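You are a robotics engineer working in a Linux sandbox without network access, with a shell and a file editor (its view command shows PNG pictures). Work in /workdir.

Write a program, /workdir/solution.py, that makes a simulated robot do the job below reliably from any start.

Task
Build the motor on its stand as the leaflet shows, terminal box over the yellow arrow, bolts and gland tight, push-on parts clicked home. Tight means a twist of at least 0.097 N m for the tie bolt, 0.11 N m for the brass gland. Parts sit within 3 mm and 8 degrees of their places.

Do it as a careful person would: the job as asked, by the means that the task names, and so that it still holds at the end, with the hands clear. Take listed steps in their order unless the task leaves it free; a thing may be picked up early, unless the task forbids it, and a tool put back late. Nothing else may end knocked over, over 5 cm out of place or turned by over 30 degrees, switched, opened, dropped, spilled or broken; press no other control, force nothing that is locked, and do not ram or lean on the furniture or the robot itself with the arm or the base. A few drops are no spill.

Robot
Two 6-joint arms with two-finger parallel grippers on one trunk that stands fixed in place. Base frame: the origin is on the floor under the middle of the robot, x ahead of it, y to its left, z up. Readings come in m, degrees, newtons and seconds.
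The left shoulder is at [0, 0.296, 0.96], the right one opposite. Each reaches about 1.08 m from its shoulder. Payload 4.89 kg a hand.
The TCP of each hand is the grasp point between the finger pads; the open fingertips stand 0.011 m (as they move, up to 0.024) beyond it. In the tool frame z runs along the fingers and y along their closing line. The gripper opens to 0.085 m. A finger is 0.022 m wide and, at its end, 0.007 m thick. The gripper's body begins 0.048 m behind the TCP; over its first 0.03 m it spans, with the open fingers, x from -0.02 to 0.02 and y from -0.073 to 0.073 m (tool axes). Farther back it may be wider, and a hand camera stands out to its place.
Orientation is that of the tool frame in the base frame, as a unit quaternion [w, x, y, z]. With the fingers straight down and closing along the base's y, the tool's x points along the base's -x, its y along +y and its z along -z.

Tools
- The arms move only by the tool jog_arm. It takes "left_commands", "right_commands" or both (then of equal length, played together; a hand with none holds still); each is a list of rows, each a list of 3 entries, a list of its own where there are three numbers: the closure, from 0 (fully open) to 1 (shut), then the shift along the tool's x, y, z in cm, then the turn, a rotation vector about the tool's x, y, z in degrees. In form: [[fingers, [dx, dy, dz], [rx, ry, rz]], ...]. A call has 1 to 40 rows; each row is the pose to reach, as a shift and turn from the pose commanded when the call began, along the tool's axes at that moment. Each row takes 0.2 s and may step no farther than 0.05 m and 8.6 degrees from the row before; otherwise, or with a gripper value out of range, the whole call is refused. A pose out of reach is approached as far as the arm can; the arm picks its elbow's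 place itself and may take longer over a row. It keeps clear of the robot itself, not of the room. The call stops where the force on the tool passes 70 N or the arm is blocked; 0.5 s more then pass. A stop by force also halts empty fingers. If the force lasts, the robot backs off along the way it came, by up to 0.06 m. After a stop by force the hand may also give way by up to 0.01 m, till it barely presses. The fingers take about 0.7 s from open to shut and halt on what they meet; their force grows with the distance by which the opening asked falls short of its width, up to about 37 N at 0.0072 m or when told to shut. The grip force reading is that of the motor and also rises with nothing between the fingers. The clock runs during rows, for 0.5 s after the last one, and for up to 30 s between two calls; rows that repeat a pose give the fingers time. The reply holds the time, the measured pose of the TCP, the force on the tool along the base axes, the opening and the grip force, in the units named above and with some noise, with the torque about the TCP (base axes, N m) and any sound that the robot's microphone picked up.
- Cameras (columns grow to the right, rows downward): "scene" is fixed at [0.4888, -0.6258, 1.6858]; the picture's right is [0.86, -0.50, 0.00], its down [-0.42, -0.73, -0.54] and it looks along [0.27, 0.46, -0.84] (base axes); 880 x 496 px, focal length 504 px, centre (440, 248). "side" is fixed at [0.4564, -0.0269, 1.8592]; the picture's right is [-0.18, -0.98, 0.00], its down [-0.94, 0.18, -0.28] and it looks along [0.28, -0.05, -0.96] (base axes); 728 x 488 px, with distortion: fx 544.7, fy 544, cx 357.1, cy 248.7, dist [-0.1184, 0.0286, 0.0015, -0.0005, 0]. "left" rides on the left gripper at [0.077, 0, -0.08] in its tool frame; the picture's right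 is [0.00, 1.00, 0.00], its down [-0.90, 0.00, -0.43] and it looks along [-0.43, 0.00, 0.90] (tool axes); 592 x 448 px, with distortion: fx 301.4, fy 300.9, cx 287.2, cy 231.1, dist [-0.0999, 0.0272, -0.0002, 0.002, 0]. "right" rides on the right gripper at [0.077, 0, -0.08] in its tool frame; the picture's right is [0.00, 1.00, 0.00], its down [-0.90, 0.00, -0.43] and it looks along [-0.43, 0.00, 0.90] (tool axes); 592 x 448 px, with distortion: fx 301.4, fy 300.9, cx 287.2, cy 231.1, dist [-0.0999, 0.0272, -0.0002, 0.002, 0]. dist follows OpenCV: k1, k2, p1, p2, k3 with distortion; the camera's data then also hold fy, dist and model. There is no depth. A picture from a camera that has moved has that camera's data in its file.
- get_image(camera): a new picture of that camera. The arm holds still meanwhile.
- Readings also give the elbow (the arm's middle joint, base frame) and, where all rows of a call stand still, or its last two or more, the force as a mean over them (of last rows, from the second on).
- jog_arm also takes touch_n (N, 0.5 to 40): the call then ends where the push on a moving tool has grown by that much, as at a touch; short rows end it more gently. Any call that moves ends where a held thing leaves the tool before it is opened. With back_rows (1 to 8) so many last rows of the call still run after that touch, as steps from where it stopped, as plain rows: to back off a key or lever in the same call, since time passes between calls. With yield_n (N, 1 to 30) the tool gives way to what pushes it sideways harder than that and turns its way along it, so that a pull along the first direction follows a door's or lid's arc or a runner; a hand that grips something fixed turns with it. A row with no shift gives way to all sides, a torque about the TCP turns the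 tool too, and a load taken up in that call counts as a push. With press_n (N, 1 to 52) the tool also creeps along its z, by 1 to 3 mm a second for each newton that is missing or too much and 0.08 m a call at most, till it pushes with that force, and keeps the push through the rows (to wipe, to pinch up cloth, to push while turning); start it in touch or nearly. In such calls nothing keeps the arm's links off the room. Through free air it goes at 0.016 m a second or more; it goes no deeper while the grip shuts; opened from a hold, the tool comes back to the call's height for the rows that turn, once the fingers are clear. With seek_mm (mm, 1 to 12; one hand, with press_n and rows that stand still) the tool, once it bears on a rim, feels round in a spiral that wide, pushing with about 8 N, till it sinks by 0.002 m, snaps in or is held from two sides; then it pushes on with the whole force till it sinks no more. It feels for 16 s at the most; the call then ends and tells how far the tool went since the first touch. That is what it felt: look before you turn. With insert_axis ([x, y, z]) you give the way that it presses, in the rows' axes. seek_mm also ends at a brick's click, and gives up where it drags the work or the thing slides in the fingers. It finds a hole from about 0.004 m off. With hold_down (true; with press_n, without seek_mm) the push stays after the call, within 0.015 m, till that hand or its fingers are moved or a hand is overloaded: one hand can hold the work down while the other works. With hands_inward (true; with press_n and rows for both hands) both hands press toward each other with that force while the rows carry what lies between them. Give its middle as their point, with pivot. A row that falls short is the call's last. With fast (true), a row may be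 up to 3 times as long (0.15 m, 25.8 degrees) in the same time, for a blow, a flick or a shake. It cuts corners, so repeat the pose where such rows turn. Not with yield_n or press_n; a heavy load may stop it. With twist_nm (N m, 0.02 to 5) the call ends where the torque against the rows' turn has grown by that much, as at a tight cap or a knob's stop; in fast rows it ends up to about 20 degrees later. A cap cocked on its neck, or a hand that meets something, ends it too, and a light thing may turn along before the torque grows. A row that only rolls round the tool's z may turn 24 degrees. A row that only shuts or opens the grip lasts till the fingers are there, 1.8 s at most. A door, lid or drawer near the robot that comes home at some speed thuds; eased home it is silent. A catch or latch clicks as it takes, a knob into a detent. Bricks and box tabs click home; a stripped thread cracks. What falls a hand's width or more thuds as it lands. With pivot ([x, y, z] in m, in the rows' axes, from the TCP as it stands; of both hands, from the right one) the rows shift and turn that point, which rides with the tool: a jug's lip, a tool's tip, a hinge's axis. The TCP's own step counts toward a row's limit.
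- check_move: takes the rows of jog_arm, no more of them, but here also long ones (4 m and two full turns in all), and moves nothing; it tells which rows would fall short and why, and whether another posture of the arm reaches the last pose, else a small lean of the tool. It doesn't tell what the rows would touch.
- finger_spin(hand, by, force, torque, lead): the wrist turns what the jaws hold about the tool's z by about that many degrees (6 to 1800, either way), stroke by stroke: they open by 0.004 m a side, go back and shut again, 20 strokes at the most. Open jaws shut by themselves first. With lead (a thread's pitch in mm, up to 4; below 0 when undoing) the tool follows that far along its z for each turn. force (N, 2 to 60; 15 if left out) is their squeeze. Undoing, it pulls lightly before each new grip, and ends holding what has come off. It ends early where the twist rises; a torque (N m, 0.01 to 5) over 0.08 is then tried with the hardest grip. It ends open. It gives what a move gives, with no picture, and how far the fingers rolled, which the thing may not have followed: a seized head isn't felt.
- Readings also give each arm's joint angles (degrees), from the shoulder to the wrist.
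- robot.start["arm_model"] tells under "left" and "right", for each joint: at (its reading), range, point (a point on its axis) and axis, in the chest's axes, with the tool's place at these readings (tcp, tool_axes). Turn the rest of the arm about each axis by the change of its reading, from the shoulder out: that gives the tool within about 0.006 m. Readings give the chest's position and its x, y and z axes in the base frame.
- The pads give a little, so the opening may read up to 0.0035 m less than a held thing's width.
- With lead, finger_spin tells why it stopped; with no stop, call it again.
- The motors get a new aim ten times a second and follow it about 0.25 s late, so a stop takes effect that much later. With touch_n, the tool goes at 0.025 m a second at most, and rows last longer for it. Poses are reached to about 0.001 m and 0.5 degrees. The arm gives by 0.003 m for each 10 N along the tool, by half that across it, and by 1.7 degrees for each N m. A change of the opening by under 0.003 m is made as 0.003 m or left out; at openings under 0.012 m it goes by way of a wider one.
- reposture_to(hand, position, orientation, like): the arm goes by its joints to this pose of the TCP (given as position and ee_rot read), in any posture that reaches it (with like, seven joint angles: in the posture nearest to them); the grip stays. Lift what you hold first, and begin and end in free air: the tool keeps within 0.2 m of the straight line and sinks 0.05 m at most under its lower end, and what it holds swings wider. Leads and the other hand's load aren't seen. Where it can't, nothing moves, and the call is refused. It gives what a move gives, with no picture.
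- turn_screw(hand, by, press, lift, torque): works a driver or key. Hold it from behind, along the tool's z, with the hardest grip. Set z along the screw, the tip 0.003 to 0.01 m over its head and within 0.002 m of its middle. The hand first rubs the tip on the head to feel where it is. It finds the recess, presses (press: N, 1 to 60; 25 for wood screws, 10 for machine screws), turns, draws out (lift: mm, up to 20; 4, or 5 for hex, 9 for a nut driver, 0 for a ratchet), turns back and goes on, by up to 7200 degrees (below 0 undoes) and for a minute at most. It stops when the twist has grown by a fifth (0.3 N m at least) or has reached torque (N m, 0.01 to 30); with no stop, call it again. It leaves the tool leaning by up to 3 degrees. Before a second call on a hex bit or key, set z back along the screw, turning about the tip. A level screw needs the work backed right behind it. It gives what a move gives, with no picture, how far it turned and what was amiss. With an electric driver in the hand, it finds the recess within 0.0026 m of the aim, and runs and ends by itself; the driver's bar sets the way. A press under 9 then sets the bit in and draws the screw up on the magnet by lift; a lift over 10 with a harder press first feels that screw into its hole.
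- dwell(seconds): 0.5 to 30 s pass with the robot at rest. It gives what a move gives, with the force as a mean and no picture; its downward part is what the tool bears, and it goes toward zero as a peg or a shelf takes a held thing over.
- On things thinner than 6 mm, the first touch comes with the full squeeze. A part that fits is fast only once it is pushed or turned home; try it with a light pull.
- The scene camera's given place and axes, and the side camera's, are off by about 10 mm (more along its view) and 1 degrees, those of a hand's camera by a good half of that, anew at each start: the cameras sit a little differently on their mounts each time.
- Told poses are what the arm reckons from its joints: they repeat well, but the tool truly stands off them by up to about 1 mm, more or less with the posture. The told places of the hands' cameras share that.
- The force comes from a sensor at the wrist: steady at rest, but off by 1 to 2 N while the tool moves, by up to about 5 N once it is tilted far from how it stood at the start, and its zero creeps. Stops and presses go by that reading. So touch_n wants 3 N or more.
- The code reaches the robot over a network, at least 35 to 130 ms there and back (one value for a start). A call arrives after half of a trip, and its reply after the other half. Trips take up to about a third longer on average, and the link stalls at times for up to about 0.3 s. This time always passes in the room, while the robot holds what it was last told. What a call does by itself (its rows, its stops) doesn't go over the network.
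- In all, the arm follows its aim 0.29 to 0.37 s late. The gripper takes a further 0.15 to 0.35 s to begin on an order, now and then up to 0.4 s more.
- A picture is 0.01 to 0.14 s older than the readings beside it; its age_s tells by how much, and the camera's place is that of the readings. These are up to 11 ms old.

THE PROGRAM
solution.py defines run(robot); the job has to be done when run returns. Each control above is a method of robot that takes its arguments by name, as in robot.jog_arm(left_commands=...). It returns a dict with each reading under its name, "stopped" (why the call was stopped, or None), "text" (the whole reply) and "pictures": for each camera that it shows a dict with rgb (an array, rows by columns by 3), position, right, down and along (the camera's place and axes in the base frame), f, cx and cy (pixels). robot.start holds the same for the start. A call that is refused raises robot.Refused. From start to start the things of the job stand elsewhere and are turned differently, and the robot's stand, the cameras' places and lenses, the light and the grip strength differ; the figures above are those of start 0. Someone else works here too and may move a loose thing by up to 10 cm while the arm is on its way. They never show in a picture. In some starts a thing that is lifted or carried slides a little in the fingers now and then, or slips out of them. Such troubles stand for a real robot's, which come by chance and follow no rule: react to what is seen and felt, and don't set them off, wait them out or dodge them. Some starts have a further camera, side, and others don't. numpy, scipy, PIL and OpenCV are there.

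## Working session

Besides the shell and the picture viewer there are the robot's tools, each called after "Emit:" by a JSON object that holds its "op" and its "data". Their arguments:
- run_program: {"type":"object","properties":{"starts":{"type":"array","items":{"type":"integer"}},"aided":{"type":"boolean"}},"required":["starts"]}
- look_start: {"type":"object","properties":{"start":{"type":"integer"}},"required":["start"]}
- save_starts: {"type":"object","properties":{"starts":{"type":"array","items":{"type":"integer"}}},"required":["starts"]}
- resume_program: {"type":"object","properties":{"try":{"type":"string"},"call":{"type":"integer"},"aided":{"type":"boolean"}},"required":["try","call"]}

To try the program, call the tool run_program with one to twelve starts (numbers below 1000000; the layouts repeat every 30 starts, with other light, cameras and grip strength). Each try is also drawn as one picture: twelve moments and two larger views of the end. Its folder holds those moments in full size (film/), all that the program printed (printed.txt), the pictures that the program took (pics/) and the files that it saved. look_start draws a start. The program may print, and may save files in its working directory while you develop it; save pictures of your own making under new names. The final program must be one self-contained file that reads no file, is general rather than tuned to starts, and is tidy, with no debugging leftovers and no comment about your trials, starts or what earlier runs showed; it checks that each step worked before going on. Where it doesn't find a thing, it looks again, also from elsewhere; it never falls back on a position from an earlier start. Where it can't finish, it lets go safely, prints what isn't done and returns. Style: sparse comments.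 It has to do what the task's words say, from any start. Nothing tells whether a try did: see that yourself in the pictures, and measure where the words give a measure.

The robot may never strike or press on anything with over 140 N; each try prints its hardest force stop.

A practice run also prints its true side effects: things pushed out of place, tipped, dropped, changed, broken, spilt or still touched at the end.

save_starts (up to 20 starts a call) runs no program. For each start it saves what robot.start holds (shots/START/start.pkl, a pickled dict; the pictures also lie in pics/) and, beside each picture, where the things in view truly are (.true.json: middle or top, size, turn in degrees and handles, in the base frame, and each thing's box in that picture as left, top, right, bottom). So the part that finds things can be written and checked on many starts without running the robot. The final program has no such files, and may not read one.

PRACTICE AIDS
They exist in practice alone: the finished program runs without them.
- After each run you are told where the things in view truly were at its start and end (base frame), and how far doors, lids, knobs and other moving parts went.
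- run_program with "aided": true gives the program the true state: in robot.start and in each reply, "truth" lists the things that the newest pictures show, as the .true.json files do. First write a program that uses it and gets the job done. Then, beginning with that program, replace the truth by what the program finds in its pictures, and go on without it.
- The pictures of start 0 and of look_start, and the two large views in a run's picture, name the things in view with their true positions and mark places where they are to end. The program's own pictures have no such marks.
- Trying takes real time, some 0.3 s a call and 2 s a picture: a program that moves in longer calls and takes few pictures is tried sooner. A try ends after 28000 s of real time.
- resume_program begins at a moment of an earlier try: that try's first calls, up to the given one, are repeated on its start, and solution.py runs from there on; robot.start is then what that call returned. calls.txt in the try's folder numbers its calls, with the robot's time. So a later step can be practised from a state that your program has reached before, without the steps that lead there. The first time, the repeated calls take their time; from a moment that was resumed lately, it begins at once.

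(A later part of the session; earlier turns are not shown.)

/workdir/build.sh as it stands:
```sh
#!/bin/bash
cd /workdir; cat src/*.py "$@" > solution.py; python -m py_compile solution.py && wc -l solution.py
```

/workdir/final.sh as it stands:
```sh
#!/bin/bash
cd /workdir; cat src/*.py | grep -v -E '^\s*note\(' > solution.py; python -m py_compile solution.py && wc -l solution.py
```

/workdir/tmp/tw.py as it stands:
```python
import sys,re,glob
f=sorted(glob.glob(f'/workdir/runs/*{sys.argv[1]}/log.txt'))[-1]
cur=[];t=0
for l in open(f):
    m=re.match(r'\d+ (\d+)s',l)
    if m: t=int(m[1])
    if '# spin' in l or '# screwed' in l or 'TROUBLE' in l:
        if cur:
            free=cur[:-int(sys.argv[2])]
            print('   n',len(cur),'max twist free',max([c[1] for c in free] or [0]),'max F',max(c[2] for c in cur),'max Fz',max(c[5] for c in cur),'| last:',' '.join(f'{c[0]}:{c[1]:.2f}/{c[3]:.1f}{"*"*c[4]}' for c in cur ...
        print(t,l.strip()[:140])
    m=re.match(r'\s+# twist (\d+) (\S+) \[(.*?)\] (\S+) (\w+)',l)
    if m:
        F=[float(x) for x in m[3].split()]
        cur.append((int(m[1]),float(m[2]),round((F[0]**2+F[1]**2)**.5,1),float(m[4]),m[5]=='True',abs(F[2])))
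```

```bash
cd /workdir && cat src/80_job.py src/75_carry.py
```

```text
# ---------------------------------------------------------------- the job

# The parts in the leaflet's order: what each goes into or over, its place on the stand,
# and the heights of its foot (mm) where it starts to go in and where it comes to rest.
Step = collections.namedtuple('Step', 'name guide at mouth rest')
AXIS = (0, 0)
STEPS = (
    Step('flange', 'stand', AXIS, 42, 35), Step('bearing', 'flange', AXIS, 55, 47.6),
    Step('stator', 'flange', AXIS, 52, 43), Step('rotor', 'stator', AXIS, 76, 12.6),
    Step('second bearing', 'rotor', AXIS, 188, 122.6), Step('washer', 'rotor', AXIS, 188, 132.6),
    Step('shield', 'rotor', AXIS, 188, 118),
    *(Step(name, 'shield', EARS[k], 130, 51) for name, k in zip(BOLTS, (0, 2, 1, 3))),
    Step('capacitor', 'stator', CUP, 77, 51), Step('block', 'stator', BOX, 91, 69),
    Step('gland', 'stator', BOSS, 92, 92), Step('lid', 'stator', BOX, 103, 87),
    Step('seal', 'rotor', AXIS, 188, 144), Step('fan', 'rotor', AXIS, 188, 153),
    Step('collar', 'rotor', AXIS, 188, 180), Step('cowl', 'rotor', AXIS, 190, 127),
)
# The height of the foot when tight, the pitch, how high the fingertips stand on the screw, and its width across flats.
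Screw = collections.namedtuple('Screw', 'seat pitch grip flats')
SCREWS = {'bolt': Screw(45 * MM, 1 * MM, 92 * MM, 13 * MM), 'gland': Screw(87 * MM, 1.5 * MM, 16 * MM, 20 * MM)}
PUSH_FITS = ('lid', 'fan', 'collar', 'cowl')
PUSHES, LIGHT_PUSH = (34, 46), 14
# The opening (mm) at which fingertips stand on a part with a hole in its top, astride the shaft.
ASTRIDE = {'flange': 33, 'stator': 76, 'bearing': 14, 'washer': 14, 'shield': 14, 'seal': 13, 'fan': 14, 'collar': 13}
TRIES = 8


def fingertip_holds(kind, opening):
    """Tool poses with the fingertips on the middle of the part's top, in the form of grasps."""
    top = SHAPES[kind].points[:, 2].max() * Z
    tools = [fingertips_at(top, yaw, lean, opening)
             for yaw in range(0, PERIODS.get(kind, 30), 30) for lean in (0, 8, -8, 16, -16, 24, -24)]
    return [np.array(tools), *np.tile([[opening], [0], [0]], len(tools))]


class Builder(Carrier):
    def place_of(self, step, height):
        """The part's pose with its foot at that height (mm), lined up with its guide."""
        guide, stand = self.things[step.guide], self.things['stand']
        keyed = guide if guide.kind in PERIODS else self.things['stator']
        yaw = heading(stand.pose[:3, 0])
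        yaw += wrapped(heading(keyed.pose[:3, 0]) - yaw, 90)
        return frame((*guide.pose[:2, 3], BENCH), turn(Z, yaw)) @ frame(np.r_[step.at, height] * MM)

    def clear_stand(self):
        """Sets aside what stands where the motor will be, or could not be picked up from beside it."""
        stand = self.things['stand'].pose
        motor = [(self.things[step.name].shape, stand @ frame(np.r_[step.at, step.rest] * MM)) for step in STEPS]
        footprint = Relief(0 * self.ground, motor[:3]).levels[-1] > BENCH
        for count, step in enumerate(STEPS):
            thing = self.things[step.name]
            if thing in self.known() and thing.loose and step.name in FREE_STANDING:
                relief = self.relief(thing)
                now, later = (self.pickup(thing, r).costs.min() for r in (relief, Relief(relief.bare, motor[:count])))
                in_the_way = footprint[cell_of(carry(thing.pose, thing.shape.points), FINE, footprint.shape)].any()
                if later > now + RELAY_COST or count and in_the_way:
                    self.set_aside(thing, motor[:count])

    def install(self, step):
        thing = self.things[step.name]

        def goals(relief):
            heights = [step.rest] + [step.rest + up for up in (2, 4.5, 7, 10) if step.rest + up < step.mouth - 2]
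            return [Stop(thing.kind, self.place_of(step, height), relief, self.hands, 0.7 * (height - step.rest),
                         self.things[step.guide], (step.mouth - height) * MM, tried=thing.tried) for height in heights]

        if norm(thing.pose[:2, 3] - self.place_of(step, 0)[:2, 3]) > 0.02 or not self.seat(step):
            thing.loose = True
            if not self.seat(step, self.move(thing, goals)):
                raise Trouble(f'the {thing.name} is not in its place')
        if thing.kind in SCREWS:
            self.tighten(thing, SCREWS[thing.kind])
        if thing.name in PUSH_FITS:
            self.push_home(thing)

    def seat(self, step, hand=None):
        """Returns whether the part is down in its place. One that has stuck just short of it gets a light push."""
        if self.seated(step, hand):
            return True
        thing, place = self.things[step.name], self.place_of(step, step.rest)
        offset = centre_of(thing.kind, thing.pose) - centre_of(thing.kind, place)
        if thing.lost or norm(offset[:2]) > 4 * MM or not 0 < offset[2] < 10 * MM or angle(thing.pose[:3, 2], Z) > 25:
            return False
        thing.pose = shifted(place, offset[2] * Z)
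        hand, _ = self.fingertips_on(thing)
        hand.press(LIGHT_PUSH, 10)
        hand.rise(0.03)
        hand.set_fingers(0.06)
        return self.seated(step, hand)

    def seated(self, step, hand=None):
        """Looks whether the part is down in its place, from all sides if it seems not to be, and notes where it is."""
        thing, place = self.things[step.name], self.place_of(step, step.rest)
        rotation = hand.pose[:3, :3] if hand else turn(Y, -10) @ DOWN
        hand = hand or self.nearest_hand(place[:3, 3])
        top = carry(place, thing.shape.points[:, 2].max() * Z)
        expected = min(alike(thing.kind, place), key=lambda way: apart(way, thing.pose)[1])
        lowest = (SCREWS[thing.kind].seat / MM - step.rest if thing.kind in SCREWS else 0) - 3.5
        views, thing.seen_by = [], None
        for shots in ([(rotation, 0.175, 38), (rotation, 0.16, 3)], [(side, 0.175, 22) for side in SIDES]):
            views += [self.look_at(hand, top, *shot) for shot in shots]
            rating, pose = pose_on_axis(thing.kind, expected, (step.mouth - step.rest) * MM, views, self.scenery(thing))
            offset = centre_of(thing.kind, pose) - centre_of(thing.kind, expected)
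            note('seated', thing, pose, rating, offset / MM, views=views)
            thing.lost = rating < thing.least_rating
            in_place = norm(offset[:2]) <= 4 * MM and lowest < offset[2] / MM < 3 and angle(pose[:3, 2], Z) <= 5
            thing.loose = thing.lost or not in_place
            if not thing.loose:
                height = place[2, 3] + (min(offset[2], 0) if thing.kind in SCREWS else 0)
                thing.pose = frame((*(place[:2, 3] + offset[:2] / 2), height), turn(Z, heading(pose[:3, 0])))
                return True
        if not thing.lost:
            thing.pose = pose
        return False

    def fingertips_on(self, thing):
        """Sets fingertips lightly on top of the thing. Returns the hand and the felt height of the thing's foot."""
        opening = ASTRIDE.get(thing.kind, 0) * MM
        holds = fingertip_holds(thing.kind, opening)
        stop = Stop(thing.kind, shifted(thing.pose, 2 * MM * Z), self.relief(thing), self.hands, holds=holds)
        if stop.costs.min() == np.inf:
            raise Trouble(f'the top of the {thing.name} is out of reach')
        index, hold = np.unravel_index(stop.costs.argmin(), stop.costs.shape)
        hand, (pose, tool, _, _) = self.hands[index], stop.way(index, hold)
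        if not self.touch(hand, tool, opening):
            hand.rise(0.03)
            raise Trouble(f'the fingertips did not meet the {thing.name}')
        return hand, (hand.pose @ inverse(tool) @ pose)[2, 3]

    def push_home(self, thing):
        """Pushes on the part till its click is heard. If none comes, the part is taken off again."""
        pusher, _ = self.fingertips_on(thing)
        note('touch', thing.name, (_ - BENCH) / MM)
        for force in PUSHES:
            pusher.press(force, 8)
            note('push', force, 0, pusher.clicked)
            if home := any(hand.clicked for hand in self.hands):
                break
        pusher.press(3, 6)
        pusher.rise(0.03)
        pusher.set_fingers(0.06)
        if not home:
            thing.loose = True
            self.set_aside(thing)
            raise Trouble(f'the {thing.name} did not click home')

    def turning_pose(self, thing, screw):
        """The best hand, starting pose and stroke (degrees) to turn the screw with: upright, if it reaches so."""
        head, relief, options = np.r_[thing.pose[:2, 3], BENCH + screw.seat + screw.grip], self.relief(thing), []
        for lean, yaw, stroke in itertools.product((0, 4, 7, 10, 13, 16), range(0, 360, 15), (120, 60)):
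            rotation = turn(Z, yaw) @ turn(Y, -lean) @ DOWN
            tool = frame(head + 0.1 * MM * lean * Z - rotation[:, 2] * tip_depth(screw.flats), rotation)
            poses = np.array([swung(tool, Z, -a, head) for a in range(0, stroke + 1, 15)])
            cost = np.minimum(relief.crowding(poses, screw.flats + 9 * MM), 20).mean() + lean + 30 * (lean > 0)
            options += [(cost + hand.strain(poses, relief, 0.02).max() - stroke / 30, hand, tool, stroke)
                        for hand in self.hands if np.abs(np.diff(hand.posture(poses)[1])).max() < 90]
        cost, *how = min(options, key=first)
        note('spin', thing.name, how[0].name, cost, 'lean', angle(how[1][:3, 2], -Z), 'roll', how[0].posture(how[1])[1], 'stroke', how[2])
        if cost == np.inf:
            raise Trouble(f'the {thing.name} is out of reach')
        return how

    def tighten(self, thing, screw):
        """Turns the screw till two strokes in a row stick fast, and feels whether it is down on its seat."""
        hand, tool, stroke = self.turning_pose(thing, screw)
        to_go, stuck = thing.pose[2, 3] - BENCH - screw.seat, 0
        start = shifted(tool, to_go * Z)
        self.travel(hand, shifted(start, 0.02 * Z), screw.flats + 12 * MM)
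        hand.settle(shifted(start, 0.02 * Z))
        if hand.feel(start, 5, 3 * MM) and apart(hand.pose, start)[0] > 2.5 * MM:
            hand.rise(0.025)
            raise Trouble(f'the fingers did not get round the {thing.name}')
        while stuck < 2 and to_go > -4 * MM:
            step = 10 if stuck or to_go < screw.pitch / 2 else 30
            fast = hand.wrench(shifted(tool, max(to_go, 0) * Z), thing.pose[:3, 3], screw, stroke, step)
            stuck, to_go = (stuck + 1) * fast, to_go - screw.pitch * stroke / 360
        hand.rise(0.025)
        thing.pose[2, 3] = BENCH + screw.seat
        hand, foot = self.fingertips_on(thing)
        note('screwed', stuck, to_go / MM, (foot - BENCH) / MM)
        hand.rise(0.025)
        if stuck < 2 or abs(foot - thing.pose[2, 3]) > 2.2 * MM:
            raise Trouble(f'the {thing.name} is not tight')

    def free_hands(self):
        for hand in self.hands:
            if hand.load:
                self.unload(hand)

    def persist(self, action, *arguments):
        """Tries an action again after trouble, with empty hands."""
        for _ in range(TRIES):
            try:
                self.free_hands()
                return action(*arguments)
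            except (Trouble, ValueError, cv2.error) as trouble:
                print(f'Trouble: {trouble}.')
                note('TROUBLE', str(trouble), '' if isinstance(trouble, Trouble) else __import__('traceback').format_exc())
                reason = str(trouble)
        raise Trouble(reason)

    def withdraw(self):
        for hand in self.hands:
            self.persist(self.park, hand)


def run(robot):
    builder, to_do = Builder(robot), list(STEPS)
    try:
        builder.persist(builder.survey)
        while to_do:
            if builder.things['stator'].loose:
                builder.persist(builder.clear_stand)
            builder.persist(builder.install, to_do[0])
            to_do.pop(0)
            note('DONE', len(STEPS) - len(to_do))
        print('The motor is built.')
    except Trouble as trouble:
        print(f'Stopped, as {trouble}. Not done: {", ".join(step.name for step in to_do)}.')
    try:
        builder.withdraw()
    except Trouble as trouble:
        print(f'The hands are not clear, as {trouble}.')


# ---------------------------------------------------------------- carrying things

RELAY_COST, LOOK_COST = 8, 3


def fingertips_at(point, yaw, lean, opening=0):
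    """The tool pose that puts the fingertips' lowest edge on the point."""
    rotation = turn(Z, yaw) @ turn(Y, lean) @ DOWN
    return frame(point - rotation @ (-7 * MM * np.sign(lean), 0, tip_depth(opening)), rotation)


class Carrier(Bench):
    def free_places(self, thing, relief):
        """Level spots with room all round and off the stand: a good one for both arms, and one for each."""
        flat = np.abs(relief.bare[::2, ::2] - self.support) < 2 * MM
        flat &= self.outline & (norm(GRID - self.things['stand'].pose[:2, 3]) > 0.135)
        room = cv2.distanceTransform(flat.astype(np.uint8), cv2.DIST_L2, 5) * CELL
        even = cv2.dilate(self.support, disc(1)) == cv2.erode(self.support, disc(1))
        size = np.ptp(thing.shape.points, axis=0).max() / 2
        room[cv2.distanceTransform(even.astype(np.uint8), cv2.DIST_L2, 5) * CELL < size + 8 * MM] = -9
        merit = np.minimum(room, size + 0.045) - 0.04 * norm(GRID - thing.middle[:2])
        far = [np.maximum(norm(GRID - hand.shoulder[:2]) - 0.8, 0) for hand in self.hands]
        places = []
        for cost in (np.maximum(*far), *far):
            cell = np.unravel_index(np.argmax(merit - 0.3 * cost), merit.shape)
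            if room[cell] > size + 5 * MM and all(norm(GRID[cell] - other) > 0.04 for other in places):
                places.append(GRID[cell])
        return places

    def rests(self, thing, relief, holds=None):
        """Stops where the thing may be put down between two carries."""
        stops, tray = [], self.things['tray']
        stop = functools.partial(Stop, thing.kind, relief=relief, hands=self.hands, cost=RELAY_COST, holds=holds)
        places = self.free_places(thing, relief)
        for rest in RESTS.get(thing.kind, (UP,)):
            upright = abs(rest[2, 2]) > 0.9
            if upright and thing.kind == 'rotor':
                stops.append(stop(tray.pose @ frame(np.r_[HOLDER, 10] * MM), guide=tray, depth=45 * MM))
                continue
            turns = range(0, max(PERIODS.get(thing.kind, 0), 1), 30) if upright else range(0, 360, 45)
            stops += [stop(resting(thing.shape, turn(Z, a) @ rest, place, self.support))
                      for place in places for a in turns]
        return stops

    def pickup(self, thing, relief):
        light = thing.kind in ('gland', 'block', 'lid') or thing.kind in RESTS and abs(thing.pose[2, 2]) < 0.5
        return Stop(thing.kind, thing.pose, relief, self.hands, skews=(-18, 18) if light else (), tried=thing.tried)

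    def plan(self, thing, goals, *without):
        """The cost of getting the thing to a goal, whether one carry does it, and the first carry."""
        relief = self.relief(thing, *without)
        start, ends = self.pickup(thing, relief), goals(relief)
        start.costs += [[LOOK_COST * (thing.seen_by not in (None, hand.name))] for hand in self.hands]
        cost, index, hold, stop = first_move(start, ends, [])
        if cost > 1.5 * RELAY_COST:
            cost, index, hold, stop = first_move(start, ends, self.rests(thing, relief))
        return cost, stop in ends, self.hands[index], start.way(index, hold), stop, stop.way(index, hold)

    def move(self, thing, goals, may_clear=True):
        """Carries the thing to one of the goals, putting it down on the way for another grip if need be."""
        for _ in range(14):
            if thing.lost:
                self.recover(thing)
            cost, direct, hand, (pose, tool, width, gap), stop, (end, _, _, end_gap) = self.plan(thing, goals)
            note('plan', thing.name, hand.name, cost, 'lean', round(angle(tool[:3, 2], -Z)), 'width', round(width / MM), gap / MM, end_gap / MM, 'direct' if direct else 'relay', end[:3, 3] / MM)
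            if cost == np.inf:
                self.make_room(thing, goals, may_clear)
            elif thing.seen_by != hand.name:
                self.inspect(thing, hand, tool, width + 2 * gap)
            else:
                thing.pose = pose
                self.take(thing, hand, tool, width, gap)
                self.deliver(hand, stop, end, width + 2 * end_gap)
                if direct:
                    return hand
        raise Trouble(f'the {thing.name} could not be got to its place')

    def make_room(self, thing, goals, may_clear):
        """Moves away the neighbour that keeps the hand from taking or placing the thing, or else drags it free."""
        spots = np.array([thing.middle, self.things['stand'].middle])[:, :2]
        for other in self.known(thing) if may_clear else ():
            near = norm(spots - other.middle[:2]).min() < 0.17
            if other.loose and near and self.plan(thing, goals, other)[0] < np.inf:
                return self.set_aside(other)
        thing.lost, relief = True, self.relief(thing)
        cost, *how = min(self.drags(thing, relief), key=first, default=[np.inf])
        if cost == np.inf:
            raise Trouble(f'there is no way to move the {thing.name}')
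        self.drag(thing, *how)

    def drags(self, thing, relief):
        """Ways to draw a thing that no grasp fits toward a place where one does: cost, hand, tool pose and shift."""
        def pickup_cost(by):
            pose = lowered(thing.shape, shifted(thing.pose, by), self.support)
            return min(Stop(thing.kind, pose, relief, self.hands).costs.min(), 150 + by[0] / MM)

        body = carry(thing.pose, thing.shape.points)
        tall = np.ptp(body[:, 2]) > 1.2 * np.ptp(body[:, :2], axis=0).max()
        if tall or self.pickup(thing, relief).costs.min() < np.inf:
            return
        top = body[body[:, 2] > body[:, 2].max() - 1 * MM].mean(0)
        for length, direction in itertools.product((25 * MM, 45 * MM, 70 * MM), range(0, 360, 30)):
            by = np.r_[polar(length, direction), 0]
            swept = body + np.linspace(0.2, 1, 9)[:, None, None] * by
            blocked = (relief.bare[cell_of(swept, FINE, relief.bare.shape)] > swept[..., 2] + 2 * MM).any()
            if blocked or not self.outline[cell_of(swept)].all():
                continue
            leans, yaws = np.indices((6, 12)).reshape(2, -1) * [[-9], [30]]
            tools = np.array([fingertips_at(top + 3 * MM * unit(by), *way) for way in zip(yaws, leans)])
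            paths = [np.array([shifted(tool, share * by) for tool in tools]) for share in (0, 0.5, 1)]
            crowding = np.max([relief.crowding(path, 0) for path in paths], 0) + (leans / 16) ** 2
            costs = crowding + np.max([[hand.strain(path, relief, 0.03) for path in paths] for hand in self.hands], 1)
            if costs.min() < np.inf:
                index, way = np.unravel_index(costs.argmin(), costs.shape)
                yield costs.min() + pickup_cost(by) + length / (10 * MM), self.hands[index], tools[way], by

    def drag(self, thing, hand, tool, by):
        note('drag', thing.name, hand.name, by / MM, 'lean', angle(tool[:3, 2], -Z))
        if self.touch(hand, tool, 0):
            hand.press(4, by=by)
        hand.rise(0.03)
        thing.pose = shifted(thing.pose, by)

    def touch(self, hand, tool, opening):
        """Brings the fingertips down to about that pose. Returns whether they met something."""
        above = shifted(tool, 0.018 * Z)
        self.travel(hand, above, opening)
        hand.settle(above)
        return hand.feel(shifted(tool, -9 * MM * Z), 5, 1.5 * MM)

    def set_aside(self, thing, to_come=()):
        def elsewhere(relief):
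            return self.rests(thing, Relief(relief.bare, [(thing.shape, thing.pose), *to_come]))

        self.move(thing, elsewhere, may_clear=False)

    def take(self, thing, hand, tool, width, gap):
        """Grips the thing and lifts it."""
        above = shifted(tool, 0.03 * Z)
        self.travel(hand, above, width + 2 * gap)
        hand.settle(above, gap / 5)
        thing.seen_by = None
        thing.tried.append(tool)
        tip = carry(tool, tip_depth(width) * Z)
        low = tip[2] - self.support[cell_of(tip)] < 3.2 * MM and angle(tool[:3, 2], -Z) < 17
        blocked = hand.feel(shifted(tool, -1 * MM * low * Z), 7, 3 * MM) and apart(hand.pose, tool)[0] > 2.5 * MM
        if not blocked:
            hand.set_fingers(0)
            if thing.kind == 'seal' and width / 2 < hand.opening < width - 3 * MM:
                # With no pin in it the rubber squashes, so it is held lightly.
                hand.set_fingers(width + 2 * gap)
                hand.set_fingers(width - 1 * MM)
        excess = 1.2 * MM if thing.kind in ('block', 'lid') else 3.5 * MM
        if blocked or not width - 4.5 * MM < hand.opening < width + excess:
            hand.set_fingers(width + 2 * gap)
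            hand.rise(0.04)
            raise Trouble(f'the fingers did not close on the {thing.name}')
        for each in self.hands:
            each.clicked = False
        grip = inverse(hand.pose) @ thing.pose
        grip[1, 3] -= carry(grip, carry(inverse(thing.pose), tool[:3, 3]))[1]
        hand.load, hand.grip, hand.width = thing, grip, hand.opening
        sunk = self.relief().depth(carry(thing.pose, thing.shape.points)) if thing.kind in ('bolt', 'rotor') else 0
        hand.rise(max(sunk, 0) + 0.025)
        self.check_grip(hand)

    def check_grip(self, hand, view=None):
        """Finds how the load sits in the fingers now. It is trouble if it has turned in them."""
        view, thing = view or hand.look(), hand.load
        rating, pose = held_pose(thing.kind, view, self.scenery())
        turned_by = apart(pose, view.tool @ hand.grip)[1]
        note('grip', thing, pose, rating, 'turned', turned_by, (pose - view.tool @ hand.grip)[:3, 3] / MM, views=[view])
        hand.grip = inverse(view.tool) @ pose
        if turned_by > 12 or rating < 0.3:
            raise Trouble(f'the {thing.name} sits badly in the fingers')

    def deliver(self, hand, stop, pose, opening):
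        if stop.guide:
            self.insert(hand, pose, stop.guide, stop.depth)
            self.let_go(hand, opening)
        else:
            self.travel(hand, shifted(pose @ inverse(hand.grip), 0.025 * Z))
            self.check_grip(hand)
            self.put_down(hand, pose, opening)

    def put_down(self, hand, pose, opening):
        thing, tool = hand.load, pose @ inverse(hand.grip)
        if not hand.jog(leg(hand.pose, shifted(tool, 5 * MM * Z), 5 * MM), touch_n=6):
            hand.feel(shifted(tool, -12 * MM * Z), 3, 0.8 * MM)
        self.let_go(hand, opening)
        thing.pose = lowered(thing.shape, tidied(thing.kind, thing.pose, self.support), self.support)

    def let_go(self, hand, opening):
        hand.give_up_load()
        hand.set_fingers(opening)
        hand.rise(0.03)

    def unload(self, hand):
        """Puts the load down on a free spot, as nearly level as the grip allows."""
        thing, index = hand.load, self.hands.index(hand)
        thing.pose, relief = hand.pose @ hand.grip, self.relief()
        holds = [np.array([value]) for value in (inverse(hand.grip), hand.width, 6 * MM, 0)]
        stops = [stop for stop in self.rests(thing, relief, holds) if stop.costs[index, 0] < np.inf and not stop.guide]
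        if stops:
            pose = min(stops, key=lambda stop: stop.costs[index, 0]).way(index, 0)[0]
        else:
            place = min(self.free_places(thing, relief), key=lambda place: norm(place - hand.shoulder[:2]))
            pose = resting(thing.shape, thing.pose[:3, :3], place, self.support)
        self.travel(hand, shifted(pose @ inverse(hand.grip), 0.04 * Z))
        self.put_down(hand, pose, hand.width + 12 * MM)

    def aim(self, hand, pose, guide, height):
        """Brings the load that high over its place and sights both. Returns the place as it is seen."""
        tool = shifted(pose @ inverse(hand.grip), height * Z)
        ahead = unit(np.cross(tool[:3, 1], -Z))
        self.travel(hand, hand.within_reach(shifted(tool, 0.01 * Z - 0.07 * ahead)), land=False)
        views = [hand.look()]
        self.travel(hand, tool)
        views.append(hand.look())
        self.check_grip(hand, views[1])
        spread = (1.5, 1.5, 1, 0, 0, 0.7 * (guide.kind in PERIODS))
        seen = fit(guide.shape, guide.pose, views, spread, self.scenery(guide))[0]
        seen[2, 3] = guide.pose[2, 3]
        note('guide', guide, seen, (seen - guide.pose)[:3, 3] / MM, views=views)
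        return seen @ inverse(guide.pose) @ pose

    def insert(self, hand, pose, guide, depth):
        """Lowers the load into or over the guide, down to the pose. A lightly held one is only brought to the mouth."""
        firm = hand.closure == 1
        for _ in range(3):
            place = self.aim(hand, pose, guide, depth + 0.025)
            hand.settle(shifted(place @ inverse(hand.grip), (depth + (7 if firm else 0.5) * MM) * Z))
            if not firm or self.sink(hand, pose[2, 3]):
                return
            hand.rise(pose[2, 3] + depth + 0.02 - hand.foot)
        hand.load.tried.append(pose @ inverse(hand.grip))
        raise Trouble(f'the {hand.load.name} does not go in')

    def sink(self, hand, floor):
        """Presses the load down, feeling for the hole wherever it stops short. Returns whether it got to the floor."""
        hand.feel(shifted(hand.pose, (floor - hand.foot - 1 * MM) * Z), 6, 2 * MM)
        note('felt', (hand.foot - floor) / MM)
        seeks = 0
        while (left := hand.foot - floor) > 1.5 * MM and seeks < 3:
            hand.press(7, int(min(left / MM, 78) / 2.5) + 6)
            note('pressed', (hand.foot - floor) / MM)
            if hand.foot - floor > max(left - 2 * MM, 1.5 * MM):
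                self.check_grip(hand)
                if hand.foot - floor > 1.5 * MM:
                    hand.press(14, 5, seek_mm=3 + seeks)
                    note('sought', (hand.foot - floor) / MM)
                    seeks += 1
        return hand.foot - floor < 2.4 * MM
```

```bash
cd /workdir && cat src/00_head.py src/70_cell.py dev/log.py; python tmp/tw.py 043 14
```

```text
"""Builds the small motor on its stand in the order of the leaflet.

The hands' cameras are calibrated and the parts are found by fitting solid models of them to pictures. Each part is then
carried to its place, by way of the bench where it needs another grip, felt in, checked, and tightened or pushed home.
"""
import collections
import functools
import itertools
import operator

import cv2
import numpy as np
from scipy.optimize import least_squares
from scipy.spatial.transform import Rotation

MM = 0.001
X, Y, Z = np.eye(3)
first = operator.itemgetter(0)


class Trouble(Exception):
    """A step did not go as planned."""


# ---------------------------------------------------------------- poses

def turn(axis, degrees):
    return cv2.Rodrigues(np.asarray(axis, float) * np.radians(degrees))[0]


def frame(position=(0, 0, 0), rotation=None):
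    pose = np.eye(4)
    pose[:3, 3] = position
    if rotation is not None:
        pose[:3, :3] = rotation
    return pose


def inverse(pose):
    return frame(-pose[:3, :3].T @ pose[:3, 3], pose[:3, :3].T)


def carry(pose, points):
    return np.asarray(points) @ pose[:3, :3].T + pose[:3, 3]


def shifted(pose, by):
    return frame(pose[:3, 3] + by, pose[:3, :3])


def nudged(pose, step, pivot):
    """The pose turned by the rotation vector step[3:] about pivot and moved by step[:3]."""
    rotation = cv2.Rodrigues(np.array(step[3:], float))[0]
    return frame(pivot + step[:3] - rotation @ pivot, rotation) @ pose


def swung(pose, axis, degrees, pivot):
    return nudged(pose, np.r_[0, 0, 0, np.radians(degrees) * unit(axis)], pivot)


def rotvec(rotation):
    return Rotation.from_matrix(rotation).as_rotvec()


def between(a, b, share):
    rotation = cv2.Rodrigues(share * rotvec(b[:3, :3] @ a[:3, :3].T))[0] @ a[:3, :3]
    return frame(a[:3, 3] + share * (b[:3, 3] - a[:3, 3]), rotation)


def apart(a, b):
    """Distance and angle (degrees) between two poses."""
    return norm(a[:3, 3] - b[:3, 3]), np.degrees(norm(rotvec(a[:3, :3].T @ b[:3, :3])))


def norm(v):
    return np.linalg.norm(v, axis=-1)


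def unit(v):
    v = np.asarray(v, float)
    return v / np.maximum(norm(v), 1e-12)[..., None]


def angle(a, b):
    return np.degrees(np.arccos(np.clip(unit(a) @ unit(b), -1, 1)))


def heading(v):
    return np.degrees(np.arctan2(v[1], v[0]))


def wrapped(degrees, period=360):
    return (degrees + period / 2) % period - period / 2


def polar(radius, degrees):
    return radius * np.array([np.cos(np.radians(degrees)), np.sin(np.radians(degrees))])



# ---------------------------------------------------------------- what is where on the bench

# Each hand's viewpoints (x, y, yaw, pitch): a first round, and a second one for what the first has missed.
ROUNDS = (((0.8, 0.54, -70, 0), (0.78, 0.4, 0, 0), (0.76, 0.12, -10, 0),
           (0.8, 0.02, 70, 0), (0.9, 0.12, 135, 12), (0.93, 0.4, 160, 15)),
          ((0.88, 0.58, 60, 8), (0.9, 0.28, 0, 10), (0.86, 0, -30, 10),
           (0.62, 0, -20, 0), (0.62, 0.26, 20, 0), (0.64, 0.55, 0, 0)))
SIDES = [turn(Y, -pitch) @ turn(Z, yaw) @ DOWN for yaw, pitch in ((-120, 10), (0, 0), (120, 10))]
FREE_STANDING = ('flange', 'cowl', 'stator', 'shield', 'fan', 'block', 'lid', 'gland', 'capacitor', 'rotor')
BOLTS = ('first bolt', 'second bolt', 'third bolt', 'fourth bolt')


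class Bench:
    def __init__(self, robot):
        self.hands = [Hand(robot, name) for name in ('left', 'right')]
        self.things = {}
        self.ground = np.full(2 * np.array(GRID.shape[:2]), BENCH + 0.19, np.float32)
        self.support = np.full(GRID.shape[:2], BENCH)
        self.outline = None

    def known(self, *without):
        left_out = (*without, *(hand.load for hand in self.hands))
        return [thing for thing in self.things.values() if thing not in left_out and not thing.lost]

    def scenery(self, *without):
        return [(thing.shape, thing.pose) for thing in self.known(*without)]

    def relief(self, *without):
        return Relief(self.ground, self.scenery(*without))

    def nearest_hand(self, point):
        return min(self.hands, key=lambda hand: norm(hand.shoulder - point))

    def park(self, hand):
        aside = frame((0.45, 0.62 * hand.side, 1.03), DOWN)
        if apart(hand.pose, aside)[0] > 0.02:
            hand.travel(aside, self.relief())

    def travel(self, hand, goal, opening=None, land=True):
        """Moves one hand, with the other one out of the way."""
        self.park(self.hands[hand is self.hands[0]])
        hand.travel(goal, self.relief(), opening, land)

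    def look_at(self, hand, point, rotation, distance, slant, opening=None):
        """A picture of the point from that distance, along a line slanted that many degrees from the tool's z."""
        eye = point - distance * rotation @ turn(Y, -slant) @ Z
        self.travel(hand, hand.within_reach(frame(eye - rotation @ hand.mount[:3, 3], rotation)), opening, land=False)
        return hand.look()

    def overview(self, viewpoints):
        views = []
        for hand in self.hands:
            for x, y, yaw, pitch in viewpoints:
                goal = frame((x, y * hand.side, 1.03), turn(Y, -pitch) @ turn(Z, yaw * hand.side) @ DOWN)
                self.travel(hand, goal, WIDE, land=False)
                views.append(hand.look())
        return views

    def survey(self):
        views = self.overview(ROUNDS[0])
        for hand in self.hands:
            own = [view for view in views if view.hand is hand]
            calibrate(hand, own)
            hand.colours = colour_table(own)
        outline, backdrop = bench_map(views)
        self.outline = outline & ~backdrop
        for name in ('tray', 'stand'):
            self.things[name] = thing = Thing(name, np.eye(4), lost=True)
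            if not self.search(thing, views, self.outline):
                views += self.overview(ROUNDS[1])
                if not self.search(thing, views, self.outline):
                    raise Trouble(f'the {name} is not to be found')
            inside = carry(inverse(thing.pose), np.dstack([GRID, self.support + 5 * MM]))
            self.support[thing.shape.solids[0].distance(inside) < 0] = BENCH + 10 * MM
        tray = self.things['tray'].pose
        for name, at in PEGS.items():
            self.things[name] = Thing(name, tray @ frame(np.r_[at, 22] * MM))
        for name, hole in zip(BOLTS, self.rack()):
            self.things[name] = Thing(name, hole)
        for name in FREE_STANDING:
            self.things[name] = Thing(name, self.things['stand'].pose, lost=True)
        if not self.search_lost(views, self.outline):
            self.search_lost(views + self.overview(ROUNDS[1]), self.outline)
        slope = cv2.distanceTransform(backdrop.astype(np.uint8), cv2.DIST_L2, 3) * CELL * 2
        self.ground = (BENCH + backdrop * np.minimum(0.05 + slope, 0.29)).astype(np.float32).repeat(2, 0).repeat(2, 1)

    def search(self, thing, views, allowed, perched=False, least=SURE):
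        """Looks for a thing on the bench and its plates or, if perched, on top of the known things."""
        others, support = self.scenery(thing), self.support
        if perched:
            support = cv2.dilate(Relief(0 * self.ground + BENCH, others).bare[::2, ::2].astype(float), disc(1))
            allowed = allowed & (cv2.dilate(support - self.support, disc(3)) > 5 * MM)
        for view in views:
            draw_ground(view, *([[]] if perched else [others, self.outline]))
        rating, pose = find(thing.kind, views, others, allowed, support)
        for hole in self.rack() if thing.kind == 'bolt' else ():
            near = best_views(views, hole[:3, 3] + 0.09 * Z, 4)
            if near and all(apart(hole, other.pose)[0] > 0.01 for other in self.known() if other.kind == 'bolt'):
                rating, pose = max((rating, pose), upright_bolt(hole, near, others), key=first)
        note('search', thing, pose, rating, views=views)
        if rating > least + 0.1 * perched:
            thing.pose, thing.lost, thing.seen_by = tidied(thing.kind, pose, support), False, None
        return not thing.lost

    def search_lost(self, *how):
        return all([self.search(thing, *how) for thing in self.things.values() if thing.lost])

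    def rack(self):
        return [self.things['tray'].pose @ frame(np.r_[at, 10] * MM) for at in RACK]

    def confirm(self, thing, views):
        """Fits a loose thing near where it was. Returns whether it is still there."""
        others = self.scenery(thing)
        for view in views:
            draw_ground(view, others, self.outline)
        if thing.kind == 'bolt' and thing.pose[2, 2] > 0.95:
            rating, pose = upright_bolt(thing.pose, views, others)
        else:
            rating, pose = explain(thing.kind, [thing.pose], views, others, self.support, 5)
        note('confirm', thing, pose, rating, views=views)
        thing.lost = rating < thing.least_rating
        if not thing.lost:
            pose = tidied(thing.kind, pose, self.support)
            drop = (centre_of(thing.kind, pose) - centre_of(thing.kind, thing.pose))[2]
            if abs(drop) < 3.5 * MM < abs(clearance(thing.shape, pose, self.support)):
                pose = shifted(pose, -drop * Z)  # heights are known better than they are seen
            thing.pose = fit(thing.shape, pose, views, (2, 2, 0, 0, 0, 2), others)[0]
            note('tidied', thing, thing.pose)
        return not thing.lost

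    def inspect(self, thing, hand, tool, opening):
        """Looks at a loose thing from near by, before that hand takes it."""
        point = np.r_[thing.middle[:2], max(tool[2, 3], thing.middle[2] + 0.02)]
        views = [self.look_at(hand, point, tool[:3, :3], *shot, opening) for shot in ((0.19, 3), (0.17, 31))]
        while self.confirm(thing, views):
            top_unsure = thing.kind == 'block' and thing.pose[2, 2] >= -0.7 and screw_contrast(thing.pose, views) <= 0
            if not top_unsure or len(views) > 4:
                thing.seen_by = hand.name
                return
            views.append(self.look_at(hand, point, turn(Z, heading(thing.pose[:3, 2]) + 180) @ DOWN, 0.185, 36))

    def recover(self, thing):
        """Finds a thing that has fallen or was moved: round its last place, and then all over the bench."""
        place = np.r_[thing.middle[:2], BENCH]
        views = [self.look_at(self.nearest_hand(place), place, side, 0.335, 15, WIDE) for side in SIDES]
        for other in self.known():
            if other.loose and norm(other.middle[:2] - place[:2]) < 0.1:
                self.confirm(other, views)
        allowed, rounds = self.outline & (norm(GRID - place[:2]) < 0.2), list(ROUNDS)
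        while not any(self.search_lost(views, allowed, perched, SURE + 0.07 * len(rounds))
                      for perched in (False, True)) and rounds:
            views, allowed = views + self.overview(rounds.pop(0)), self.outline
        if thing.lost:
            raise Trouble(f'the {thing.name} is not to be found')


# ---- development aids
import pickle, os, time, sys
np.set_printoptions(precision=1, suppress=True, linewidth=200)
KINDS={'motor flange':'flange','stator frame':'stator','rear shield':'shield','small rotor':'rotor','sealed bearing':'bearing','preload washer':'washer','shaft seal':'seal','motor capacitor':'capacitor','terminal block':'block','tie bolt':'bolt','brass gland':'gland','terminal box lid':'lid'}
class Spy:
    def __init__(self, robot, calls=0):
        global SPY; SPY = self
        self.__dict__.update(robot=robot, calls=calls, images=0, truth=[], log=open('log.txt', 'w', buffering=1), start=robot.start, Refused=robot.Refused)
    def __getattr__(self, name):
        f = getattr(self.robot, name)
        def call(**k):
            try: r = f(**k)
            except self.Refused as e:
                print('   # REFUSED', name, e, file=self.log); raise
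            self.calls += 1
            if r.get('truth') is not None: self.truth = r['truth']
            if name == 'get_image':
                self.images += 1
                print(self.calls, 'image', k['camera'], self.images, file=self.log)
            else:
                h = k.get('hand') or ('right' if 'right_commands' in k else 'left')
                opts = {a: (np.round(b, 2).tolist() if isinstance(b, list) else b) for a, b in k.items() if 'commands' not in a}
                rows = k.get(h + '_commands')
                extra = [l for l in r['text'].split('\n') if not l.startswith(('t:', 'left_', 'right_', 'chest', 'truth', 'stopped')) and 'joints allow' not in l]
                print(self.calls, f"{r['t']:.0f}s", name, h[0], len(rows) if rows else '', opts or '', 'p', np.array(r[h + '_position']) * 1000, 'F', np.array(r[h + '_force']),
                      f"o {r[h + '_opening'] * 1000:.1f} g {r[h + '_grip_force']:.0f}", (r['stopped'] or '').replace('the force on the tool changed by as much as was asked; the commanded pose now lies on the row\'s line, as far along as the tool got', 'touch').replace('stopped in ', ''), ' | '.join(extra)[:400], file=self.log)
            return r
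        return call
    def note(self, *a): print('   #', *a, file=self.log)
def centre(kind, pose):
    return carry(pose, np.array([-0.019, -0.022, 0.04]) if kind == 'stator' else SHAPES[kind].middle)
def versus(spy, kind, pose):
    T = [t for t in spy.truth if KINDS.get(t['name']) == kind]
    if not T: return 'no truth'
    c = centre(kind, pose); t = min(T, key=lambda t: norm(t['centre'] - c))
    return f"est-true {(c - t['centre']) / MM} tilt {angle(pose[:3, 2], Z):.1f}/{t['tilt']} yaw {heading(pose[:3, 0]):.1f}/{t['yaw']} true {np.array(t['centre']) * 1000} {np.array(t['foot_top_z']) * 1000 - 725}"
def save(spy, bench):
    def plain(v):
        if isinstance(v, Thing): return ('thing', v.name)
        if isinstance(v, Hand): return ('hand', v.name)
        return v
    d = {'calls': spy.calls, 'bench': {k: v for k, v in bench.__dict__.items() if k not in ('hands', 'things')},
         'hands': [{k: plain(v) if k != 'reading' else {a: c for a, c in v.items() if a not in ('pictures', 'truth')} for k, v in h.__dict__.items() if k not in ('robot', 'colours') and not callable(v)} for h in bench.hands],
         'things': {n: {k: plain(v) for k, v in t.__dict__.items() if k != 'shape'} for n, t in bench.things.items()}}
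    big = {k: d['bench'].pop(k) for k in list(d['bench']) if isinstance(d['bench'][k], np.ndarray) and d['bench'][k].size > 1000}
    if 'big' not in spy.__dict__:
        spy.big = os.path.abspath('big.npz'); np.savez_compressed(spy.big, **big, **{h.name: h.colours for h in bench.hands})
    d['big'] = spy.big
    pickle.dump(d, open(f'state{spy.calls}.pkl', 'wb'))
    spy.note('saved', spy.calls)
def load(robot, path, cls=None):
    d = pickle.load(open(path, 'rb')); spy = Spy(robot, d['calls']) if robot else None; big = dict(np.load(d['big']))
    if spy: spy.big = d['big']
    bench = object.__new__(cls or Bench); bench.__dict__.update(d['bench']); bench.things = {}; bench.hands = []
    for n, t in d['things'].items():
        bench.things[n] = o = object.__new__(Thing); o.__dict__.update(t); o.shape = SHAPES[o.kind]
    for h in d['hands']:
        o = object.__new__(Hand); o.__dict__.update(h); o.robot = spy; o.colours = big.pop(o.name); bench.hands.append(o)
    for o in bench.hands + list(bench.things.values()):
        for k, v in o.__dict__.items():
            if isinstance(v, tuple) and len(v) == 2 and isinstance(v[0], str) and v[0] == 'thing': o.__dict__[k] = bench.things[v[1]]
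    bench.__dict__.update(big)
    return spy, bench
SPY = BUILDER = None
def note(*a, views=None):
    if SPY is None: return
    a = list(a)
    if views is not None:
        record = dict(tag=a[0], name=a[1].name, kind=a[1].kind, pose=a[2], before=a[1].pose, rest=a[3:], truth=SPY.truth, call=SPY.calls,
                      things={t.name: t.pose for t in BUILDER.known(a[1])}, grips={h.name: h.grip for h in BUILDER.hands if h.load},
                      views=[dict(number=v.number, hand=v.hand.name, mount=v.hand.mount, tool=v.tool, opening=v.opening, held=[p for _, p in v.held]) for v in views])
        with open('records.pkl', 'ab') as f: pickle.dump(record, f)
        a.append('pics ' + ','.join(str(v.number) for v in views[-3:]))
    if len(a) > 2 and isinstance(a[1], Thing):
        a = [a[0], a[1].name, *a[3:], versus(SPY, a[1].kind, a[2]) if a[2] is not None else 'NONE']
    SPY.note(*[round(float(v), 2) if isinstance(v, (float, np.floating)) else v.name if isinstance(v, Thing) else v for v in a])
    if a[0] == 'DONE': save(SPY, BUILDER)
real_look, real_init, real_run = Hand.look, Bench.__init__, run
def look(self):
    view = real_look(self); view.number = SPY.images
    return view
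def init(self, robot):
    global BUILDER; BUILDER = self; real_init(self, robot)
Hand.look, Bench.__init__ = look, init
RESUME = None
def run(robot):
    global STEPS
    cv2.setNumThreads(1)
    t = time.time()
    if RESUME:
        path, done = RESUME
        spy, old = load(robot, path, Builder)
        def adopt(self, robot):
            global BUILDER; BUILDER = self; self.__dict__.update(old.__dict__)
        Builder.__init__, Builder.survey = adopt, lambda self: None
        STEPS = STEPS[done:]
    else:
        spy = Spy(robot)
    try:
        real_run(spy)
    finally:
        spy.note('cpu', round(time.process_time()), 'real', round(time.time() - t), 'rss', __import__('resource').getrusage(0).ru_maxrss // 1024)Traceback (most recent call last):
  File "/workdir/tmp/tw.py", line 2, in <module>
    f=sorted(glob.glob(f'/workdir/runs/*{sys.argv[1]}/log.txt'))[-1]
      ~~~~~~~~~~~~~~~~~~~~~~~~~~~~~~~~~~~~~~~~~~~~~~~~~~~~~~~~~~^^^^
IndexError: list index out of range
```

```bash
cd /workdir && ls runs | tail -8; cat tmp/tw.py; R=$(ls runs | tail -1); python tmp/tw.py $R 14; cat dev/r.py; ./final.sh && python tmp/lint.py
```

```text
039_start1057
039_start1058
039_start1063
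039_start1068
040_start1056
041_start1056
042_start1056
043_start1056
import sys,re,glob
f=sorted(glob.glob(f'/workdir/runs/*{sys.argv[1]}/log.txt'))[-1]
cur=[];t=0
for l in open(f):
    m=re.match(r'\d+ (\d+)s',l)
    if m: t=int(m[1])
    if '# spin' in l or '# screwed' in l or 'TROUBLE' in l:
        if cur:
            free=cur[:-int(sys.argv[2])]
            print('   n',len(cur),'max twist free',max([c[1] for c in free] or [0]),'max F',max(c[2] for c in cur),'max Fz',max(c[5] for c in cur),'| last:',' '.join(f'{c[0]}:{c[1]:.2f}/{c[3]:.1f}{"*"*c[4]}' for c in cur[-int(sys.argv[2]):])); cur=[]
        print(t,l.strip()[:140])
    m=re.match(r'\s+# twist (\d+) (\S+) \[(.*?)\] (\S+) (\w+)',l)
    if m:
        F=[float(x) for x in m[3].split()]
        cur.append((int(m[1]),float(m[2]),round((F[0]**2+F[1]**2)**.5,1),float(m[4]),m[5]=='True',abs(F[2])))
1287 # spin third bolt left -1.66 lean 0.0 roll -70.56 stroke 60
   n 104 max twist free 0.03 max F 4.4 max Fz 0.7 | last: 10:-0.02/14.8 10:-0.02/14.8 10:0.00/14.8 10:-0.02/14.8 10:0.02/14.8 10:0.04/14.8 10:-0.02/14.3 10:-0.03/13.2 10:0.08/12.9 10:0.16/13.2 10:0.18/13.2 10:0.28/14.0* 10:-0.03/13.2 10:0.30/13.7*
1912 # screwed 2 -0.93 44.45
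1974 # spin fourth bolt right -2.36 lean 0.0 roll -80.16 stroke 120
   n 95 max twist free 0.03 max F 6.5 max Fz 2.4 | last: 10:-0.01/12.9 10:-0.03/12.9 10:0.01/12.9 10:-0.02/12.9 10:-0.02/12.9 10:0.01/12.9 10:-0.02/12.9 10:0.01/12.9 10:0.01/12.9 10:0.02/12.9 10:0.11/13.2 10:0.16/13.2 10:0.26/13.2* 10:0.25/14.0*
2410 # screwed 2 -0.99 43.87
2782 # spin gland right 5.37 lean 0.0 roll -79.17 stroke 60
   n 44 max twist free 0.06 max F 4.3 max Fz 0.9 | last: 30:-0.01/19.9 30:0.00/19.9 30:0.02/19.9 30:0.01/19.9 10:0.02/19.9 10:0.01/19.9 10:0.02/19.9 10:0.01/19.9 10:0.06/19.9 10:0.09/19.9 10:0.16/19.9 10:0.72/20.4* 10:-0.17/20.4 10:0.72/20.4*
3099 # screwed 2 -0.0 86.76

RESUME = ('/workdir/runs/039_start1056/state428.pkl', 9)
STOP_AFTER = 5
2019 solution.py
unused eye in contours
```

```bash
cd /workdir && ./build.sh dev/log.py
```

```text
2143 solution.py
```

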